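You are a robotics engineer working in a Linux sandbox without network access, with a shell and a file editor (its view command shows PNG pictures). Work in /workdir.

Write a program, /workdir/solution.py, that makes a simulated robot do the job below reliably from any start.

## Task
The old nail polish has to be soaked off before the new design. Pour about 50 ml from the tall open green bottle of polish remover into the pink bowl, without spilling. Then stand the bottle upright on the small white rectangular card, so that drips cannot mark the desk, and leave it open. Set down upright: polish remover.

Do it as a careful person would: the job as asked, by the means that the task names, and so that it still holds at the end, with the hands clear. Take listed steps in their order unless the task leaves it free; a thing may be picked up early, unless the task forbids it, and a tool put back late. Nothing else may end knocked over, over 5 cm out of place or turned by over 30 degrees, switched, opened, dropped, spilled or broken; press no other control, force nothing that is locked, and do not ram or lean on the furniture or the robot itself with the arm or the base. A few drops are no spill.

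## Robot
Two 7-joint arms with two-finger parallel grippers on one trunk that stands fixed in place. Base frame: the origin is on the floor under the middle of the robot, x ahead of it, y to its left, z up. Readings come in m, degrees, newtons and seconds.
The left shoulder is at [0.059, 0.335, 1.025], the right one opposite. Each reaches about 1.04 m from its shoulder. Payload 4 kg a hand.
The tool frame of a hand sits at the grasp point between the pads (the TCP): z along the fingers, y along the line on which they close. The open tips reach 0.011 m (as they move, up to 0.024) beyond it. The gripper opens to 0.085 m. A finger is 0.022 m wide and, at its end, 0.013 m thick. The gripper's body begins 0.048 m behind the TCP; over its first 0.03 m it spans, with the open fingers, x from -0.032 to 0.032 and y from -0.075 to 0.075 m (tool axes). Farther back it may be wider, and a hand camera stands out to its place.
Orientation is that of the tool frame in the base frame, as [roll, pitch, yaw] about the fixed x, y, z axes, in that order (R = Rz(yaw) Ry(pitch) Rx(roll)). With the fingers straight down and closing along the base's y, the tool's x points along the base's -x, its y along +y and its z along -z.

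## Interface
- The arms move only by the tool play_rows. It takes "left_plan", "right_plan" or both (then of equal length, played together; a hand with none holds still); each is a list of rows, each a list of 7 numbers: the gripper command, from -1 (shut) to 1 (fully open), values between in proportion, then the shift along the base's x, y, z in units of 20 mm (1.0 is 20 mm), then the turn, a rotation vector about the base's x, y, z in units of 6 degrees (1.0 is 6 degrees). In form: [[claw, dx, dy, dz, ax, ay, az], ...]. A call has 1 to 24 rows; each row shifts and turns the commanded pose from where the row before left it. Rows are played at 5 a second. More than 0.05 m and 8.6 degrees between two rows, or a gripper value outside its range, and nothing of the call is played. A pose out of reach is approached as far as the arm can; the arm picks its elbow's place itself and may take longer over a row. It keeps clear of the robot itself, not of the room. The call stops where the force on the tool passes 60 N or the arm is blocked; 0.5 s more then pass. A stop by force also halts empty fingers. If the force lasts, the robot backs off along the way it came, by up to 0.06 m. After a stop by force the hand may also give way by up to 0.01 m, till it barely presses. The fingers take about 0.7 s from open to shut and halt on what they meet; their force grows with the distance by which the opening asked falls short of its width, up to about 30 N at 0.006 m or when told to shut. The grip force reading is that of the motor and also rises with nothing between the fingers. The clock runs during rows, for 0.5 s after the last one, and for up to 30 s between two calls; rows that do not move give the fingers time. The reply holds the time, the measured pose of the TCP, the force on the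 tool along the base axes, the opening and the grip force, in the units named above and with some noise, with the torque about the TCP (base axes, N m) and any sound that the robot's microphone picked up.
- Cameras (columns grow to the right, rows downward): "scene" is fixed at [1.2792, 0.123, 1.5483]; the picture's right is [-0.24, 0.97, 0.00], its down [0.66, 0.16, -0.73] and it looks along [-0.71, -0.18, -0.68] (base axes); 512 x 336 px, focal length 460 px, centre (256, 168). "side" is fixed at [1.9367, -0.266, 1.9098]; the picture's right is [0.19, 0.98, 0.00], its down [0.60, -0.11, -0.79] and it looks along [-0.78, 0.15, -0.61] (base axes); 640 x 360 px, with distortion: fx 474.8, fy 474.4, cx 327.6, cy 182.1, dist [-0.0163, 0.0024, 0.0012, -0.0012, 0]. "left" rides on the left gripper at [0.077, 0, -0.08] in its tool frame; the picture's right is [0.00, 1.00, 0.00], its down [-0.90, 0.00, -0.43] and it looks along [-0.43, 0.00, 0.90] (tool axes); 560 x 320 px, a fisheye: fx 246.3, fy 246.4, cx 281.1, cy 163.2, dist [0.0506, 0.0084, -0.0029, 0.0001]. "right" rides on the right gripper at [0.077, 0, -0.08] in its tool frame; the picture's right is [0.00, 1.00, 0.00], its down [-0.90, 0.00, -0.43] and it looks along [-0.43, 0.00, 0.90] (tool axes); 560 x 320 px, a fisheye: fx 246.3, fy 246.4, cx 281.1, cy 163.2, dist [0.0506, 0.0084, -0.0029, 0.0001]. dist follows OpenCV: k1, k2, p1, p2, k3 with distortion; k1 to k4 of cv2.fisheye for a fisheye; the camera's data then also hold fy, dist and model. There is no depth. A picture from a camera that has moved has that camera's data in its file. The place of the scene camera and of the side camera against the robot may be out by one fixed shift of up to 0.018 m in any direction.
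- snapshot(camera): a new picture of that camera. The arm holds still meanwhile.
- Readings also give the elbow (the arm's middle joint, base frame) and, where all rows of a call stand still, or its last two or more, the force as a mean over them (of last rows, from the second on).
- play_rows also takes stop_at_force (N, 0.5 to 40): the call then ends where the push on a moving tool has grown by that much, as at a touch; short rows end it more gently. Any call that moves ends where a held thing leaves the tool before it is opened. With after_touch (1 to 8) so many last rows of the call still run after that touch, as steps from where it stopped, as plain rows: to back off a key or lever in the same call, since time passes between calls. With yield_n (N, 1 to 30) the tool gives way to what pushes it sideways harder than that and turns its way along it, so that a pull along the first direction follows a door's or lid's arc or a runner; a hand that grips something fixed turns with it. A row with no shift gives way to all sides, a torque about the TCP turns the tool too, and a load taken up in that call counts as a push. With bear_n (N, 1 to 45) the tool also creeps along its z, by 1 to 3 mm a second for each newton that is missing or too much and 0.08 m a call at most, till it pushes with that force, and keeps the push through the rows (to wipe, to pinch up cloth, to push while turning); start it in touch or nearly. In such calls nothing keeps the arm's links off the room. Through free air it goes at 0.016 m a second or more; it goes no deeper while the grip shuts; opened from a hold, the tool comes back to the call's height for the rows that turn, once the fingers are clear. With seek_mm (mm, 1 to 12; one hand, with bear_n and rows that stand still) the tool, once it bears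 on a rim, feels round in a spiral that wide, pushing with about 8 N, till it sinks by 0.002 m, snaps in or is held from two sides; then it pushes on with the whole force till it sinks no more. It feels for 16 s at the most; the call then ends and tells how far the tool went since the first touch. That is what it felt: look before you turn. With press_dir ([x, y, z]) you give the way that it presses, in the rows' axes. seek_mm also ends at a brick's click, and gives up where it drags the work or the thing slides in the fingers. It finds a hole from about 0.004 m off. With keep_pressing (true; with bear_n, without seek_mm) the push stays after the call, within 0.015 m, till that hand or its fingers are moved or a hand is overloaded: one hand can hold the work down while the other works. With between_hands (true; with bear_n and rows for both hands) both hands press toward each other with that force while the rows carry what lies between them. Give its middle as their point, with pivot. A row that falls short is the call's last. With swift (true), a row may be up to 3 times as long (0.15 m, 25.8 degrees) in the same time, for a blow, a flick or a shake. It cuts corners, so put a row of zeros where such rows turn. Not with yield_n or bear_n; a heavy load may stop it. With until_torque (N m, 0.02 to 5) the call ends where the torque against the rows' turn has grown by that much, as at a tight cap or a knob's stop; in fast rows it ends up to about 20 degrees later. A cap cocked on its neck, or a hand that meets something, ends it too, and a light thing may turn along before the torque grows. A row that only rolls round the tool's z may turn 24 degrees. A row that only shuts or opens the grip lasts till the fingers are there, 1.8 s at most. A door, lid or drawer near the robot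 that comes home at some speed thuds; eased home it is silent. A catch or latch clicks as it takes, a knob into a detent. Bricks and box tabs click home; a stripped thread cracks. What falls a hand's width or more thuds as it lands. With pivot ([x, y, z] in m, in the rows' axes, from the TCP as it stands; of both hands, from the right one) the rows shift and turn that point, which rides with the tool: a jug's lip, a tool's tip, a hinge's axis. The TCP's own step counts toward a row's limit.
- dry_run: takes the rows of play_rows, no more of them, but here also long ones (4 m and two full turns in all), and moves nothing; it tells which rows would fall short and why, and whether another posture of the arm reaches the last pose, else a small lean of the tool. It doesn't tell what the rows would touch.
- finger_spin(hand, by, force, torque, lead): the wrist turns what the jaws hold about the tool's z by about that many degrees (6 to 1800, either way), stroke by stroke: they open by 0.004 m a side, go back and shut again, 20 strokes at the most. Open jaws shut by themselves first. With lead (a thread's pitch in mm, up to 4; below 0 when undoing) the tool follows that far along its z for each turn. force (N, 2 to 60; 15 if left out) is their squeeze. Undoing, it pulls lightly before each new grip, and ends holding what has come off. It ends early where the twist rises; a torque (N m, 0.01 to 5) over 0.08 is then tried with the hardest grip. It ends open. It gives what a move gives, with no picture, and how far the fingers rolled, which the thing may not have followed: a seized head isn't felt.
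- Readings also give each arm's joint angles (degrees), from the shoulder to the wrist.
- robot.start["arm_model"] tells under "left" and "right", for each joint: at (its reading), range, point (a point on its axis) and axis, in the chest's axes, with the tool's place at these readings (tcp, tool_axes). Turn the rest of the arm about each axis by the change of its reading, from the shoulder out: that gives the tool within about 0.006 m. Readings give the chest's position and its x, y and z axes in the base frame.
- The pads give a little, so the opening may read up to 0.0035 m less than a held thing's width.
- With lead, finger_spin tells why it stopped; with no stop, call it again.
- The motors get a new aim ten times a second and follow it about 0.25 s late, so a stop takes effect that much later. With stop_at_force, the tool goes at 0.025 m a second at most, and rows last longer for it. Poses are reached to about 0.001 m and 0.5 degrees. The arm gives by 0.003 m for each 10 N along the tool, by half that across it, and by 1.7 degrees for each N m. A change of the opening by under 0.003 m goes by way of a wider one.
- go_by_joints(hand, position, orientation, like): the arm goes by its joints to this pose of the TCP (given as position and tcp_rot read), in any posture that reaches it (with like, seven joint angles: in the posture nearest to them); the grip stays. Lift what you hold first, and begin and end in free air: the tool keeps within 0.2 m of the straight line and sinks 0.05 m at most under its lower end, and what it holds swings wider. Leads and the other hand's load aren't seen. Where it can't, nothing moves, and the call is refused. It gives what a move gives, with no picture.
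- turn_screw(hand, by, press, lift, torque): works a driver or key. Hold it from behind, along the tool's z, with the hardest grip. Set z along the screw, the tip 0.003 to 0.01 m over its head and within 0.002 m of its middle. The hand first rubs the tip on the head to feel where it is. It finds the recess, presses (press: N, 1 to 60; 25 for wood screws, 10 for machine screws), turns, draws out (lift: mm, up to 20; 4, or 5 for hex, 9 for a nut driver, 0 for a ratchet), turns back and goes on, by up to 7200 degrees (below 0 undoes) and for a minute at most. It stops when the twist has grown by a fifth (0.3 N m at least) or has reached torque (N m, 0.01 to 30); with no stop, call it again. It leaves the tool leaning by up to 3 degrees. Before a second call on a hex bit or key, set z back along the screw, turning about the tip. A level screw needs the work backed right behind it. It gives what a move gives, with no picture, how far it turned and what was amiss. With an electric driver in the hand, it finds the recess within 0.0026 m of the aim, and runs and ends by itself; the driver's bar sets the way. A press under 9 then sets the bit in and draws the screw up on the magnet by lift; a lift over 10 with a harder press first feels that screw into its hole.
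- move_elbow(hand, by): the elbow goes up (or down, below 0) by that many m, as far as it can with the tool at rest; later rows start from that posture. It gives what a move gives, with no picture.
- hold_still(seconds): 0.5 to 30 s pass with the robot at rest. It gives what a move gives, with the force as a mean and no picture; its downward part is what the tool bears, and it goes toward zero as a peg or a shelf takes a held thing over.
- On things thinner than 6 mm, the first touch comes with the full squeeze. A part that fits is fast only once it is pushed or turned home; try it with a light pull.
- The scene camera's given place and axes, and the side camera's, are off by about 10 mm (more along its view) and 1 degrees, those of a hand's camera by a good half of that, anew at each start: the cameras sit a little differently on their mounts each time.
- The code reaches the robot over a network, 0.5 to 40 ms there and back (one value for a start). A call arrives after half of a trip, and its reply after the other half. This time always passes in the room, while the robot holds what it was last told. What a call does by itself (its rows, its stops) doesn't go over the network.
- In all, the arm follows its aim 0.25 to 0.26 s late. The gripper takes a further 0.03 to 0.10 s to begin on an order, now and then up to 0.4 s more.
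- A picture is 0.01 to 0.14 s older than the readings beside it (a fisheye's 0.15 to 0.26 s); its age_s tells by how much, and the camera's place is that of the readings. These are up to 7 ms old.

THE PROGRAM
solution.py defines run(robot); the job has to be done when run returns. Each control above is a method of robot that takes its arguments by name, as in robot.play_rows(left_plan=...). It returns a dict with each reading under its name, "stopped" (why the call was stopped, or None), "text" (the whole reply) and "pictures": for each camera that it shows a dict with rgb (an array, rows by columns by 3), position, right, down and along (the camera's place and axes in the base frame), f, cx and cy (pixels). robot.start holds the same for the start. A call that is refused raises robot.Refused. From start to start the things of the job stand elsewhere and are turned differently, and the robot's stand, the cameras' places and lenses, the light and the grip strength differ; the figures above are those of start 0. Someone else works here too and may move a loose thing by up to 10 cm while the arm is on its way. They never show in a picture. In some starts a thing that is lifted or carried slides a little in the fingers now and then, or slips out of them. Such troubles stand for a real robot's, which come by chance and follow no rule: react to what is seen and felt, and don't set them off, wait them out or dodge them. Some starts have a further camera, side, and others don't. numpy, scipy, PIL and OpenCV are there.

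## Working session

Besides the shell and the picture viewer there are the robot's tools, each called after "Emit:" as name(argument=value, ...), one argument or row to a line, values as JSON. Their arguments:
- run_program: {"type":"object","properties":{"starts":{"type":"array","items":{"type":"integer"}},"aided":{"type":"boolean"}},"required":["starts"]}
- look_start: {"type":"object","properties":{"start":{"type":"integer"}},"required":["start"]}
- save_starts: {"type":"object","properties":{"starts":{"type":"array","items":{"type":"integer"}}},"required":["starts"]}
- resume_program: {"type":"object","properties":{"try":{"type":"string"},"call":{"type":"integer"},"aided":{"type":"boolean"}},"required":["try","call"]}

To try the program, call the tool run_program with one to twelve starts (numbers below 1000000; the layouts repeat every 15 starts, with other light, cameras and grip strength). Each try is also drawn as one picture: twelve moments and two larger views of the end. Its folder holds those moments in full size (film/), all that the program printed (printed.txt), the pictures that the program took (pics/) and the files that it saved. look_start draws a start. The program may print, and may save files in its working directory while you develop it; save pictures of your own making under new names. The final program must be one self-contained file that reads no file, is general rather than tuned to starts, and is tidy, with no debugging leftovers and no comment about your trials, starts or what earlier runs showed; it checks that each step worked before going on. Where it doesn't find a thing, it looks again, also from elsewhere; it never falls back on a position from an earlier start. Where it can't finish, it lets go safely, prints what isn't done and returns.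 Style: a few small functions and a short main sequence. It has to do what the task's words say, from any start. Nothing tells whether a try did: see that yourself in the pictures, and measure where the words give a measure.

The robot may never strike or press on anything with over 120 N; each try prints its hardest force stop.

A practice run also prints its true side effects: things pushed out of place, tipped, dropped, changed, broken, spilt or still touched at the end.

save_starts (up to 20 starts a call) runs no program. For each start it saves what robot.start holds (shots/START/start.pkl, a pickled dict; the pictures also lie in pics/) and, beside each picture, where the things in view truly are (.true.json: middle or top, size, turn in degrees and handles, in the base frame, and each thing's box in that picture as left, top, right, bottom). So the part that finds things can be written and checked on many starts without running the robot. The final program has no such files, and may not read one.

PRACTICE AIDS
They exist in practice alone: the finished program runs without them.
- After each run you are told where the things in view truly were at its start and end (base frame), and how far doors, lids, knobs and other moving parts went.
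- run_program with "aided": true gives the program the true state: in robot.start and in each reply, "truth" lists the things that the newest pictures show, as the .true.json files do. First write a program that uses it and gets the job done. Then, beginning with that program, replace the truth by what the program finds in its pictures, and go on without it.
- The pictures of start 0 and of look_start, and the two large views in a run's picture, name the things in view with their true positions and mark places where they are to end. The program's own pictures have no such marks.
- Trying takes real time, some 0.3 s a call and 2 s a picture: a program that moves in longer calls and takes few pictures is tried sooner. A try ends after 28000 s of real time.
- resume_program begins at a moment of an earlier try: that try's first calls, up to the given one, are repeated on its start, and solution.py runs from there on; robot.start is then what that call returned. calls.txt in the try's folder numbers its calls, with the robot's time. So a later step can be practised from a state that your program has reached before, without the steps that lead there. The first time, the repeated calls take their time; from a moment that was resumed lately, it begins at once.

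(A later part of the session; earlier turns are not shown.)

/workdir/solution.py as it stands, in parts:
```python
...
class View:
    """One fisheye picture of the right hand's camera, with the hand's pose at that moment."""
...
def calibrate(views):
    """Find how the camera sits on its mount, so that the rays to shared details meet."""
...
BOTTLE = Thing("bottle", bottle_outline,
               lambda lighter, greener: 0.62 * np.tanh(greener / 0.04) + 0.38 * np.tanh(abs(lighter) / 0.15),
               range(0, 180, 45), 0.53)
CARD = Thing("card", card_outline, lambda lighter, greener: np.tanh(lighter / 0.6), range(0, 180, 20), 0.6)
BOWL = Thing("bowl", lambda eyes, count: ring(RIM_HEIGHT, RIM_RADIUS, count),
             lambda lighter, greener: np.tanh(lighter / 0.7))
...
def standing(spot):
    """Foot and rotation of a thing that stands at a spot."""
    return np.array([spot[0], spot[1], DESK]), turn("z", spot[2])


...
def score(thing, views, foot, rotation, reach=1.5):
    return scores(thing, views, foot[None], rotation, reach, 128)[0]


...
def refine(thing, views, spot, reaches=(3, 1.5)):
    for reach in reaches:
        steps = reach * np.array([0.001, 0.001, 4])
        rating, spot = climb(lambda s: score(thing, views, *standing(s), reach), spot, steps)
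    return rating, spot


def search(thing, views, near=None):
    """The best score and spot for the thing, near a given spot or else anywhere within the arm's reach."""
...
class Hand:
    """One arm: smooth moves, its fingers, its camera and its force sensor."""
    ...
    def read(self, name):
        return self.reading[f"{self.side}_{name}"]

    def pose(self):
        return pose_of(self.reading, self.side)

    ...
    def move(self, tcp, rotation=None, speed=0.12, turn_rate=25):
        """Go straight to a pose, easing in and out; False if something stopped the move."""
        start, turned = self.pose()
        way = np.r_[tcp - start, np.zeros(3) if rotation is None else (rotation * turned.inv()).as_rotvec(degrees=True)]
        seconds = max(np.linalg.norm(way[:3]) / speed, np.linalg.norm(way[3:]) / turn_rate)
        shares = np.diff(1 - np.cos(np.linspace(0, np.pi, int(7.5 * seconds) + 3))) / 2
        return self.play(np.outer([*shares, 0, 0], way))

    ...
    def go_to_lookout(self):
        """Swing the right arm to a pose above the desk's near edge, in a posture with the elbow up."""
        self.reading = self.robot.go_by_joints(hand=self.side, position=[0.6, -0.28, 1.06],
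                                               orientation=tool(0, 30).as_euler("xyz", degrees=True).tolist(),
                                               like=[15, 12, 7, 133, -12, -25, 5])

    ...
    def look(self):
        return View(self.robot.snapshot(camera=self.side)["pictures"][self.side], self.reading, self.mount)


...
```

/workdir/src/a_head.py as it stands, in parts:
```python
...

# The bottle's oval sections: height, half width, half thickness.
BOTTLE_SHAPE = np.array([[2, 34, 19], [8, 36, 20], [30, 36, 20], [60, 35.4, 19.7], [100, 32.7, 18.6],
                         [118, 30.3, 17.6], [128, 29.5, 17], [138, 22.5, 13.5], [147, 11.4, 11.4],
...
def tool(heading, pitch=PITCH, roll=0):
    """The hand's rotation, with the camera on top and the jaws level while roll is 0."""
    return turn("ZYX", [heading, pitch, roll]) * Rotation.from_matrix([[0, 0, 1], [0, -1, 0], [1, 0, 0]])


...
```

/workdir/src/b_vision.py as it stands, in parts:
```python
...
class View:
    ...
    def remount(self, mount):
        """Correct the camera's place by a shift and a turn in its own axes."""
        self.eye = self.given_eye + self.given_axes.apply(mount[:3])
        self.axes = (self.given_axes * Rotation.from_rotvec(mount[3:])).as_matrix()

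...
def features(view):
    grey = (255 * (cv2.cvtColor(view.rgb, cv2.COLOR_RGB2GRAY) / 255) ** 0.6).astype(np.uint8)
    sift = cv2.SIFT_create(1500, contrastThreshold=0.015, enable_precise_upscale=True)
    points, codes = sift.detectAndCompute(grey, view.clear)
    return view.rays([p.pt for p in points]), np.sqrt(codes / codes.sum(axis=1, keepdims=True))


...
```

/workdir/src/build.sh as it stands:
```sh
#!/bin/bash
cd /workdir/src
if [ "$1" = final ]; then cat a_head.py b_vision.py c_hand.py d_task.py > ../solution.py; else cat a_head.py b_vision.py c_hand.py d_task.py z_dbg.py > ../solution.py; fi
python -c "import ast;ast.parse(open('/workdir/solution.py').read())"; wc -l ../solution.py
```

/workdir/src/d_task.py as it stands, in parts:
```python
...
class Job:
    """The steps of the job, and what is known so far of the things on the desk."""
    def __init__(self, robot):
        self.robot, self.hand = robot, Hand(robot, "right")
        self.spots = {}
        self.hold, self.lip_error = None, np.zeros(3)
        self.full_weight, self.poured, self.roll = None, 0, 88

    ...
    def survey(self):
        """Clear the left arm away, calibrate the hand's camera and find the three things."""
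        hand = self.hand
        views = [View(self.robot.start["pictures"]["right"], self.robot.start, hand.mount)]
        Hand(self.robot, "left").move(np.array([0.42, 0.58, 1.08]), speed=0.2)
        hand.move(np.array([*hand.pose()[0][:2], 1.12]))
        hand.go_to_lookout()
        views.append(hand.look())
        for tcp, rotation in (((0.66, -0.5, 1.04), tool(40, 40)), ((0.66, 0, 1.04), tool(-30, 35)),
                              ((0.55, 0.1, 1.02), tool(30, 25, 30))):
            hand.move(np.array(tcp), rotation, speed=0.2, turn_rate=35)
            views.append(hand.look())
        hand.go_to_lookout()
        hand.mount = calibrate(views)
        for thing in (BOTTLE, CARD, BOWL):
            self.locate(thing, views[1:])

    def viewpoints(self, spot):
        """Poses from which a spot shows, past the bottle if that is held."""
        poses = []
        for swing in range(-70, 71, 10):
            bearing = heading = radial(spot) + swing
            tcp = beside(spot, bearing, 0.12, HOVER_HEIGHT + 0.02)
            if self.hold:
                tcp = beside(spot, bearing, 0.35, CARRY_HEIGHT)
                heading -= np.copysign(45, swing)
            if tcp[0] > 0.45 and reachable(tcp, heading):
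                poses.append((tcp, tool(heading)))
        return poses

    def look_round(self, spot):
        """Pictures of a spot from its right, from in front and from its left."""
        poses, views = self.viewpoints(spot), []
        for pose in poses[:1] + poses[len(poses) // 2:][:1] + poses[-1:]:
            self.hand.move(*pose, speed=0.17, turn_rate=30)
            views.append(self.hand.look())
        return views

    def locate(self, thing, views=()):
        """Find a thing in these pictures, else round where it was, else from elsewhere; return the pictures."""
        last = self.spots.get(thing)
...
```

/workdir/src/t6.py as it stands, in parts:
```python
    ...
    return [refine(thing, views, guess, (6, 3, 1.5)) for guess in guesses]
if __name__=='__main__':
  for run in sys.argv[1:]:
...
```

View /workdir/pics/a.png

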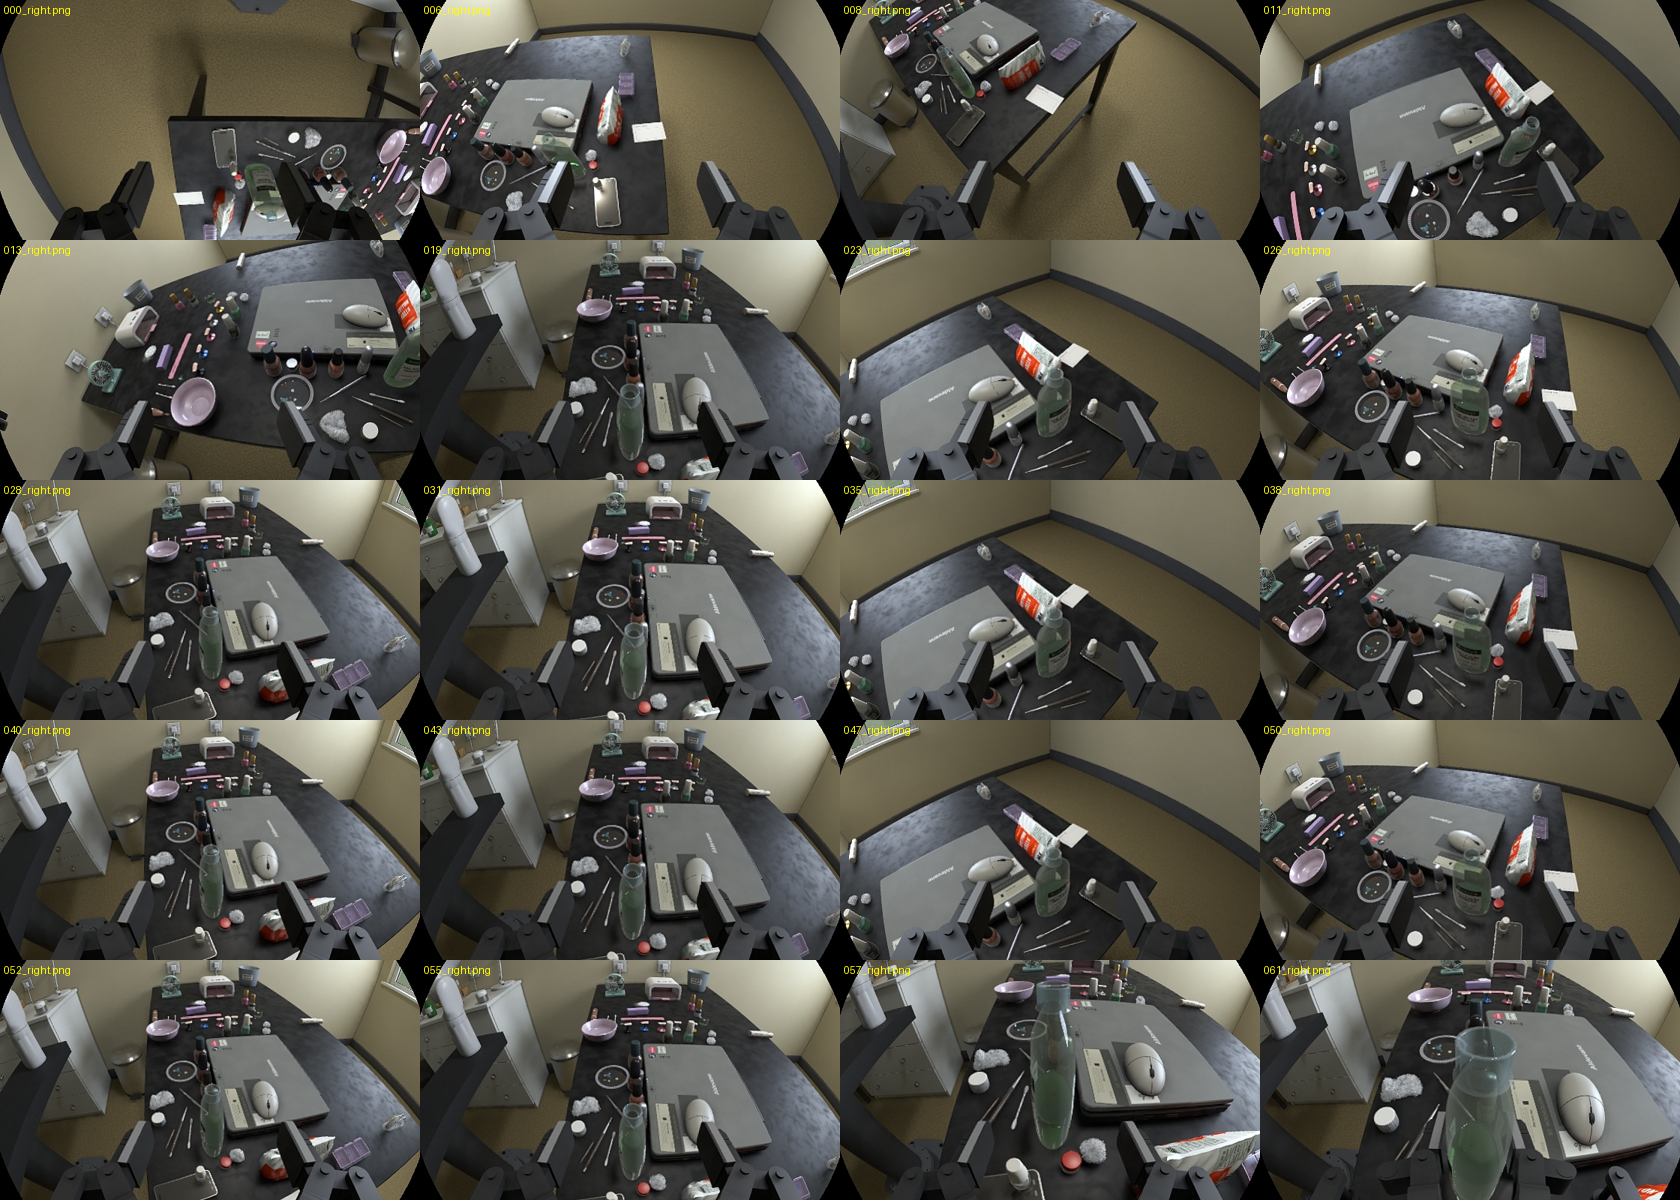

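```bash
cd /workdir; cat > src/t_pics.py <<'EOF'
import sys, glob, json, importlib.util, numpy as np
from PIL import Image
spec=importlib.util.spec_from_file_location('S','/workdir/solution.py'); S=importlib.util.module_from_spec(spec); spec.loader.exec_module(S)
from scipy.spatial.transform import Rotation as R
def load(run, mount=np.zeros(6), gaps=None):
    fs=sorted(glob.glob(run+'/pics/*_right.json')); out=[]
    j0=json.load(open(fs[0]))
    A0=np.transpose([j0[k] for k in ('right','down','along')])
    T0=R.from_euler('xyz',[180,0,180],degrees=True).as_matrix()
    M=T0.T@A0
    for f in fs:
        j=json.load(open(f)); j['rgb']=np.array(Image.open(f[:-5]+'.png').convert('RGB'))
        A=np.transpose([j[k] for k in ('right','down','along')]); T=R.from_matrix(A@M.T)
        tcp=np.array(j['position'])-T.apply([0.077,0,-0.08])
        out.append((f.split('/')[-1][:3],j,{'right_position':tcp,'right_tcp_rot':T.as_euler('xyz',degrees=True),'right_finger_gap':0.085}))
    return out
def view(e,mount,gap=0.085):
    r=dict(e[2]); r['right_finger_gap']=gap
    return S.View(e[1],r,mount)
EOF
cat > src/t20.py <<'EOF'
from t_pics import *
E=load('/workdir/runs/018_start105')
z=np.zeros(6)
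V=[view(e,z) for e in E[:5]]
m=S.calibrate(V); print('mount',(m[:3]*1000).round(1),np.degrees(m[3:]).round(2))
V2=[view(e,z) for e in E[:13]]
m2=S.calibrate(V2); print('mount all',(m2[:3]*1000).round(1),np.degrees(m2[3:]).round(2))
true=np.array([0.714,-0.136,86]); tc=np.array([.832,-.325,97]); tb=np.array([.64,.3,0])
for mm in (m,m2):
    V=[view(e,mm) for e in E[:19]]
    r,s=S.search(S.BOTTLE,V[1:5]); print('survey',round(r,2),((s-true)*[1000,1000,1]).round(1))
    r,c=S.search(S.CARD,V[1:5]); print('card',round(r,2),((c-tc)*[1000,1000,1]).round(1))
    r,c=S.search(S.BOWL,V[1:5]); print('bowl',round(r,2),((c-tb)*[1000,1000,1]).round(1))
    for k in (5,9,13,17):
        r,s2=S.refine(S.BOTTLE,[V[k]],s); print(' hover',E[k][0],round(r,2),((s2-true)*[1000,1000,1]).round(1), 'at truth', round(S.score(S.BOTTLE,[V[k]],*S.standing(true)),2))
        if k<17:
            r,s=S.search(S.BOTTLE,V[k+1:k+4],s); print('round',round(r,2),((s-true)*[1000,1000,1]).round(1))
EOF
cd src; python t20.py
```

```text
mount [-1.3 -8.7 -5.8] [-0.03 -0.15 -0.26]
mount all [-2.3 -1.8 -2.2] [ 0.26 -0.19 -0.22]
survey 0.61 [ 3.3 -2.1 -0.9]
card 0.73 [4.  0.2 0.9]
bowl 0.65 [ 5.6  3.9 10.9]
 hover 019 0.66 [ 0.7  4.9 -1.8] at truth 0.57
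round 0.59 [ 1.9 -2.4  5.9]
 hover 031 0.7 [ 3.3  9.1 14.8] at truth 0.57
round 0.6 [ 2.5 -2.4  8.8]
 hover 043 0.68 [ 1.2  7.4 -7.3] at truth 0.6
round 0.6 [ 1.7 -2.8  6.3]
 hover 055 0.7 [ 1.9  8.7 18.5] at truth 0.6
survey 0.66 [ 1.5 -1.2  2.3]
card 0.8 [-0.6  0.7  1.2]
bowl 0.75 [1.5 2.2 6.9]
 hover 019 0.71 [ 0.9  2.1 11.4] at truth 0.63
round 0.67 [-0.5 -1.1  1.4]
 hover 031 0.68 [1.3 2.1 9.9] at truth 0.63
round 0.68 [-0.8 -0.9  0.1]
 hover 043 0.68 [-0.9  1.5 -1.8] at truth 0.64
round 0.68 [-0.9 -1.2  0.1]
 hover 055 0.7 [ 0.6  2.7 14.4] at truth 0.62
```

```bash
cd /workdir/src; nproc; cat > t21.py <<'EOF'
from t_pics import *
import itertools, cv2
from multiprocessing import Pool
np.set_printoptions(suppress=True,linewidth=200)
def f(s):
    cv2.setNumThreads(1)
    E=load(f'/workdir/runs/018_start{s}')
    z=np.zeros(6)
    V=[view(e,z) for e in E[:7]+E[-3:]]
    F={id(v):S.features(v) for v in V}; S.features=lambda v,F=F,o=S.features:F.get(id(v)) or o(v)
    fm=lambda m:np.r_[(m[:3]*1000).round(1),np.degrees(m[3:]).round(2)]
    ma=S.calibrate(V); out=f'{s} all {fm(ma)} nfeat {[len(F[id(v)][0]) for v in V[:5]]}'
    for name,idx in (('5',range(5)),('5+hover',range(6)),('5+last3',[0,1,2,3,4,7,8,9])):
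        out+=f'\n    {name:8s} {fm(S.calibrate([V[i] for i in idx])-ma)}'
    return out
with Pool(4) as p:
    for o in p.imap(f,range(100,112)): print(o)
EOF
time python t21.py
```

```text
2
100 all [ 0.8  -0.4   1.6   0.45  0.21  0.05] nfeat [436, 667, 738, 660, 841]
    5        [ 0.2  -1.    0.1  -0.06 -0.04  0.07]
    5+hover  [ 0.1  -0.9   0.2  -0.05 -0.03  0.08]
    5+last3  [ 0.4   0.6   0.    0.05 -0.05 -0.03]
101 all [ -3.4   -3.9  -13.1   -0.19  -0.34   0.03] nfeat [342, 554, 603, 582, 676]
    5        [ 1.7  -0.2  -0.8  -0.02 -0.13 -0.03]
    5+hover  [ 0.4  -0.1  -0.5   0.01 -0.05  0.02]
    5+last3  [ 1.1  -0.1  -0.5  -0.01 -0.08 -0.03]
102 all [ 1.7   0.5   3.4   0.42  0.04 -0.55] nfeat [347, 712, 699, 759, 890]
    5        [ 0.2  -1.5  -0.3  -0.15 -0.04  0.03]
    5+hover  [ 0.4   0.2   0.   -0.03 -0.04 -0.  ]
    5+last3  [-0.   -0.3   0.1  -0.02 -0.    0.01]
103 all [ 0.   -6.9   5.6   0.1  -0.09 -0.03] nfeat [480, 797, 804, 777, 934]
    5        [ 0.2   0.1  -1.   -0.03 -0.01 -0.06]
    5+hover  [ 0.2  -0.   -0.7  -0.02 -0.01 -0.02]
    5+last3  [-0.4   0.   -0.3  -0.01  0.04  0.  ]
104 all [-4.4   0.   -6.8  -0.05 -0.34  0.08] nfeat [525, 665, 757, 686, 853]
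    5        [-0.1  -0.5  -0.7  -0.05 -0.01 -0.03]
    5+hover  [-0.    0.4  -0.2   0.05 -0.01 -0.02]
    5+last3  [-0.3  -0.1  -0.2  -0.01  0.02  0.02]
105 all [-1.9  -2.8  -3.3   0.22 -0.2  -0.25] nfeat [361, 469, 493, 445, 654]
    5        [ 0.6  -5.9  -2.5  -0.25  0.05 -0.01]
    5+hover  [ 0.2  -0.4   0.   -0.03  0.01  0.02]
    5+last3  [ 0.1  -0.5  -0.4  -0.    0.02  0.01]
106 all [-0.7  -0.3   0.8  -0.19 -0.21 -0.5 ] nfeat [395, 570, 592, 629, 828]
    5        [ 0.1  -1.4  -0.3  -0.1   0.    0.05]
    5+hover  [ 0.1  -0.4  -0.1  -0.04 -0.01  0.  ]
    5+last3  [-0.3   0.4   0.1   0.02  0.02  0.02]
107 all [-0.7  -5.4  -9.4  -0.39  0.85 -0.66] nfeat [216, 696, 683, 709, 937]
    5        [-0.4   0.6   1.1  -0.08  0.04  0.05]
    5+hover  [-0.6  -2.   -0.4  -0.06  0.04  0.03]
    5+last3  [ 0.3   4.    2.1   0.03 -0.02  0.01]
108 all [ 2.1  -1.8  13.8  -0.19  0.14 -0.08] nfeat [427, 763, 723, 771, 891]
    5        [ 1.5   0.3  -2.7   0.08 -0.16 -0.2 ]
    5+hover  [ 0.7  -0.4  -2.1   0.1  -0.06 -0.13]
    5+last3  [-0.4  -0.6  -0.2   0.02  0.03  0.06]
109 all [-0.6  -3.4  -6.8  -0.64  0.23  0.48] nfeat [384, 638, 640, 691, 890]
    5        [-0.1  -1.7  -1.   -0.08 -0.07  0.04]
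    5+hover  [ 0.6  -1.4  -1.4  -0.03 -0.06 -0.04]
    5+last3  [-0.9  -0.4   0.1   0.05  0.05  0.07]
110 all [-4.8  -1.8  12.4  -0.39 -0.24  0.24] nfeat [389, 618, 560, 625, 776]
    5        [ 0.1  -0.1   0.2   0.01  0.05  0.  ]
    5+hover  [-0.1  -0.2   0.2   0.01  0.03  0.04]
    5+last3  [-0.5   0.2  -0.1   0.03  0.03 -0.02]
111 all [-1.2   4.6  -1.3  -0.34  0.63 -0.39] nfeat [513, 631, 650, 583, 872]
    5        [ 0.1  -0.4   0.3  -0.03 -0.01  0.01]
    5+hover  [ 0.4   0.5   0.2   0.06 -0.03 -0.02]
    5+last3  [ 0.1  -0.1   0.2  -0.   -0.01  0.  ]
real	0m32.392s
user	0m59.858s
sys	0m4.011s
```

```bash
cd /workdir/src; cat > t22.py <<'EOF'
from t_pics import *
import itertools, cv2
from scipy.optimize import least_squares
np.set_printoptions(suppress=True,linewidth=200)
fm=lambda m:np.r_[(m[:3]*1000).round(1),np.degrees(m[3:]).round(2)]
def setup(views):
    pairs=[]
    for (i,(a,(ra,ca))),(j,(b,(rb,cb))) in itertools.combinations(enumerate([(v,S.features(v)) for v in views]),2):
        good=[m for m,n in cv2.BFMatcher().knnMatch(ca,cb,k=2) if m.distance<0.8*n.distance]
        pairs.append((a,ra[[m.queryIdx for m in good]],b,rb[[m.trainIdx for m in good]],i,j))
    def misses(mount,split=False):
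        for v in views: v.remount(mount)
        px=[]
        for a,ra,b,rb,_,_ in pairs:
            A,B=np.cross(b.eye-a.eye,ra@a.axes.T),np.cross(b.eye-a.eye,rb@b.axes.T)
            px.append((A*(rb@b.axes.T)).sum(1)/(np.sqrt((A**2+B**2).sum(1))/a.lens[0,0]))
        return px if split else np.concatenate(px)
    return pairs,misses
spread=np.repeat([0.008,0.012],3)
if __name__=='__main__':
  for s in (105,107,108,100):
    E=load(f'/workdir/runs/018_start{s}'); z=np.zeros(6)
    for idx in (range(5),range(6)):
        V=[view(E[i],z) for i in idx]
        pairs,misses=setup(V); mount=z
        for noise in (8,3,1,.5,.5,.3):
            keep=abs(misses(mount))<3*noise
            r=least_squares(lambda m:np.r_[misses(m)[keep],0.4*m/spread],mount,loss='cauchy',f_scale=noise,x_scale=spread); mount=r.x
            print(s,len(V),noise,keep.sum(),fm(mount))
        print('  sd',fm(0.3*np.sqrt(np.diag(np.linalg.inv(r.jac.T@r.jac)))),[(p[4],p[5],int((abs(x)<1).sum()),len(x)) for p,x in zip(pairs,misses(mount,True))])
EOF
python t22.py
```

```text
105 5 8 190 [-1.9  -7.   -5.2  -0.05 -0.17 -0.22]
105 5 3 171 [-2.   -8.4  -5.3  -0.1  -0.13 -0.14]
105 5 1 157 [-1.6  -8.6  -5.6  -0.06 -0.14 -0.22]
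105 5 0.5 137 [-1.3  -8.7  -5.8  -0.03 -0.15 -0.26]
105 5 0.5 138 [-1.3  -8.7  -5.8  -0.03 -0.15 -0.26]
105 5 0.3 130 [-1.2  -8.5  -5.7  -0.04 -0.16 -0.26]
  sd [0.4  0.3  0.4  0.04 0.03 0.04] [(0, 1, 19, 31), (0, 2, 4, 17), (0, 3, 2, 11), (0, 4, 3, 14), (1, 2, 12, 31), (1, 3, 12, 27), (1, 4, 11, 22), (2, 3, 5, 21), (2, 4, 4, 20), (3, 4, 59, 78)]
105 6 8 351 [ 0.6  -7.2  -5.5  -0.1  -0.3  -0.12]
105 6 3 319 [-1.3  -7.9  -5.7  -0.07 -0.21 -0.17]
105 6 1 295 [-1.7  -4.8  -4.2   0.12 -0.19 -0.21]
105 6 0.5 267 [-1.8  -3.2  -3.2   0.19 -0.2  -0.22]
105 6 0.5 265 [-1.8  -3.1  -3.2   0.19 -0.2  -0.23]
105 6 0.3 248 [-1.9  -2.4  -2.7   0.21 -0.19 -0.22]
  sd [0.2  0.6  0.4  0.04 0.02 0.02] [(0, 1, 19, 31), (0, 2, 3, 17), (0, 3, 1, 11), (0, 4, 5, 14), (0, 5, 5, 10), (1, 2, 12, 31), (1, 3, 14, 27), (1, 4, 11, 22), (1, 5, 58, 74), (2, 3, 5, 21), (2, 4, 4, 20), (2, 5, 31, 48), (3, 4, 59, 78), (3, 5, 15, 27), (4, 5, 12, 29)]
107 5 8 298 [ 1.5  -0.5  -6.2  -0.58  0.75 -0.6 ]
107 5 3 267 [-0.7  -4.6  -8.2  -0.47  0.88 -0.55]
107 5 1 256 [-1.1  -5.2  -8.4  -0.5   0.89 -0.6 ]
107 5 0.5 232 [-1.1  -4.8  -8.3  -0.48  0.88 -0.61]
107 5 0.5 232 [-1.1  -4.7  -8.3  -0.47  0.88 -0.61]
107 5 0.3 215 [-1.   -4.6  -8.3  -0.46  0.88 -0.61]
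  sd [0.4  1.8  0.9  0.05 0.04 0.03] [(0, 1, 3, 8), (0, 2, 6, 11), (0, 3, 0, 11), (0, 4, 3, 8), (1, 2, 29, 56), (1, 3, 20, 45), (1, 4, 32, 62), (2, 3, 9, 24), (2, 4, 6, 26), (3, 4, 110, 141)]
107 6 8 575 [ 1.3   1.5  -5.5  -0.41  0.71 -0.58]
107 6 3 521 [-0.7  -5.6  -9.   -0.38  0.88 -0.56]
107 6 1 491 [-1.2  -7.4  -9.9  -0.46  0.88 -0.62]
107 6 0.5 452 [-1.3  -7.3  -9.8  -0.45  0.88 -0.62]
107 6 0.5 450 [-1.4  -7.3  -9.8  -0.45  0.88 -0.62]
107 6 0.3 417 [-1.3  -7.2  -9.8  -0.44  0.88 -0.62]
  sd [0.4  1.   0.5  0.04 0.03 0.02] [(0, 1, 3, 8), (0, 2, 5, 11), (0, 3, 0, 11), (0, 4, 3, 8), (0, 5, 4, 11), (1, 2, 29, 56), (1, 3, 20, 45), (1, 4, 32, 62), (1, 5, 110, 149), (2, 3, 9, 24), (2, 4, 6, 26), (2, 5, 70, 94), (3, 4, 110, 141), (3, 5, 6, 40), (4, 5, 19, 50)]
108 5 8 338 [ 1.5   1.4  12.4   0.12  0.25 -0.06]
108 5 3 302 [ 3.2  -0.2  11.8   0.02  0.05 -0.18]
108 5 1 264 [ 3.4  -1.3  11.3  -0.08 -0.   -0.26]
108 5 0.5 238 [ 3.6  -1.5  11.1  -0.11 -0.01 -0.28]
108 5 0.5 237 [ 3.6  -1.6  11.1  -0.11 -0.02 -0.29]
108 5 0.3 208 [ 3.8  -1.8  10.7  -0.12 -0.03 -0.31]
  sd [0.4  0.6  0.4  0.05 0.03 0.04] [(0, 1, 12, 22), (0, 2, 6, 23), (0, 3, 2, 18), (0, 4, 31, 50), (1, 2, 36, 71), (1, 3, 16, 40), (1, 4, 25, 60), (2, 3, 9, 21), (2, 4, 3, 32), (3, 4, 76, 114)]
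108 6 8 554 [ 0.4   2.2  12.8   0.13  0.35 -0.03]
108 6 3 499 [ 2.2  -1.2  12.3  -0.04  0.15 -0.1 ]
108 6 1 445 [ 2.6  -1.8  11.9  -0.09  0.1  -0.19]
108 6 0.5 405 [ 2.7  -2.1  11.7  -0.09  0.08 -0.22]
108 6 0.5 404 [ 2.7  -2.1  11.7  -0.1   0.08 -0.22]
108 6 0.3 364 [ 2.6  -2.4  11.4  -0.1   0.09 -0.23]
  sd [0.3  0.4  0.3  0.03 0.02 0.02] [(0, 1, 12, 22), (0, 2, 6, 23), (0, 3, 3, 18), (0, 4, 30, 50), (0, 5, 0, 18), (1, 2, 36, 71), (1, 3, 12, 40), (1, 4, 25, 60), (1, 5, 85, 101), (2, 3, 9, 21), (2, 4, 3, 32), (2, 5, 57, 85), (3, 4, 75, 114), (3, 5, 8, 38), (4, 5, 13, 45)]
100 5 8 375 [1.6  3.1  3.3  0.71 0.13 0.12]
100 5 3 339 [1.1  0.9  2.4  0.54 0.15 0.07]
100 5 1 314 [ 0.9  -0.9   1.9   0.41  0.18  0.11]
100 5 0.5 287 [ 1.   -1.3   1.7   0.39  0.17  0.12]
100 5 0.5 287 [ 1.   -1.3   1.7   0.39  0.17  0.12]
100 5 0.3 273 [ 1.1  -1.4   1.6   0.38  0.17  0.13]
  sd [0.3  0.5  0.3  0.05 0.03 0.03] [(0, 1, 41, 59), (0, 2, 10, 38), (0, 3, 2, 21), (0, 4, 24, 36), (1, 2, 27, 49), (1, 3, 22, 47), (1, 4, 31, 52), (2, 3, 11, 20), (2, 4, 7, 27), (3, 4, 102, 144)]
100 6 8 537 [-1.    7.    4.8   1.06  0.3  -0.08]
100 6 3 474 [ 0.5   1.8   2.7   0.62  0.19 -0.  ]
100 6 1 417 [ 0.8  -1.    1.9   0.41  0.2   0.11]
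100 6 0.5 379 [ 1.   -1.2   1.8   0.4   0.18  0.13]
100 6 0.5 379 [ 1.   -1.2   1.8   0.4   0.18  0.13]
100 6 0.3 360 [ 1.   -1.2   1.7   0.41  0.17  0.13]
  sd [0.2  0.4  0.3  0.04 0.02 0.02] [(0, 1, 41, 59), (0, 2, 10, 38), (0, 3, 2, 21), (0, 4, 24, 36), (0, 5, 0, 19), (1, 2, 27, 49), (1, 3, 22, 47), (1, 4, 31, 52), (1, 5, 63, 94), (2, 3, 11, 20), (2, 4, 7, 27), (2, 5, 10, 32), (3, 4, 102, 144), (3, 5, 14, 51), (4, 5, 3, 40)]
```

```bash
cd /workdir && cp solution.py solution_v018.py && cd src && python - <<'EOF'
p='d_task.py'; s=open(p).read()
s=s.replace('''        self.spots = {}
''','''        self.spots, self.overview = {}, []
''')
old=s[s.index("        hand = self.hand\n        views = [View("):s.index("    def viewpoints")]
new='''        hand, views = self.hand, self.overview
        views.append(View(self.robot.start["pictures"]["right"], self.robot.start, hand.mount))
        Hand(self.robot, "left").move(np.array([0.42, 0.58, 1.08]), speed=0.2)
        hand.move(np.array([*hand.pose()[0][:2], 1.12]))
        hand.go_to_lookout()
        views.append(hand.look())
        for tcp, attitude in SURVEY_POSES:
            hand.move(np.array(tcp), tool(*attitude), speed=0.2, turn_rate=35)
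            views.append(hand.look())
        hand.go_to_lookout()
        hand.mount = calibrate(views)
        for thing in (BOTTLE, CARD, BOWL):
            self.locate(thing, views[1:])

'''
s=s.replace(old,new)
s=s.replace('''            views.append(self.hand.look())
        return views
''','''            views.append(self.hand.look())
        if not self.hold:
            self.hand.mount = calibrate(self.overview + views)
        return views
''')
s=s.replace('"""Pictures of a spot from its right, from in front and from its left."""','"""Pictures of a spot from three sides; with an empty hand they also improve the calibration."""')
open(p,'w').write(s)
p='a_head.py'; s=open(p).read()
s=s.replace('''
# The bottle's oval sections''','''# Places and attitudes (heading, pitch, roll) of the hand from which its camera takes in the desk.
SURVEY_POSES = [((0.66, -0.5, 1.04), (40, 40, 0)), ((0.62, -0.22, 1.06), (10, 45, -25)),
                ((0.66, 0, 1.04), (-30, 35, 0)), ((0.55, 0.1, 1.02), (30, 25, 30)), ((0.68, -0.18, 1.04), (70, 35, 0))]

# The bottle's oval sections''')
open(p,'w').write(s)
EOF
./build.sh; cat >> ../solution.py <<'EOF'
def _stop(self): raise SystemExit
Job.pour=lambda self: None
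Job.stand_on_card=lambda self: None
EOF
awk 'length>120{print FILENAME": "FNR": "length}' a_head.py d_task.py; cat sum.py | head -30
```

```text
761 ../solution.py
import sys,re
for d in sys.argv[1:]:
    L=open(d+'/trace.txt').read().split('\n'); pools=[]; ev=[]; lips=[]; el=[]; S=[]; inp=[]; tag=''
    for l in L:
        w=l.split()
        if not w: continue
        if w[0]=='look': tag=w[2]; el.append(float(w[-3])); n=w[1]
        elif w[0]=='pool': pools.append(w[1].replace('.0',''))
        elif w[0]=='weight': pools.append('W'+w[1])
        elif w[0]=='lip': z=round(float(re.search(r'(\S+)\s*\] true|(\S+)\s*\]',l.replace('[','[ ')).group(0).split(']')[0].split()[-1])); lips.append((z,float(w[1])))
        elif w[0]=='search': S.append(f'{n}:{w[1][:2]}{w[2]}'+(re.sub(r'\s','',l.split('err')[1]) if 'None' not in l else ''))
        elif w[0]=='refine': inp.append((w[1],float(w[2]),float(w[4])))
        elif w[0] in('!!','LOW','FINAL') or (w[0]=='DISPLACED' and w[1]!='[]') or (w[0]=='STOP' and 'as much as was asked' not in l): ev.append(l.strip())
    zs=[z for k,(z,r) in enumerate(lips) if k==0 or abs(z-lips[k-1][0])>2]
    print('==',d.split('/')[-1],'| pools',' '.join(pools),'| lipz',zs,'min',min(r for _,r in lips) if lips else None,'| elbow',min(el))
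    print('  ',' '.join(S))
    print('  ',{k:(min(r for n,r,s in inp if n==k),max(s for n,r,s in inp if n==k)) for k in set(n for n,_,_ in inp)},*ev)
```

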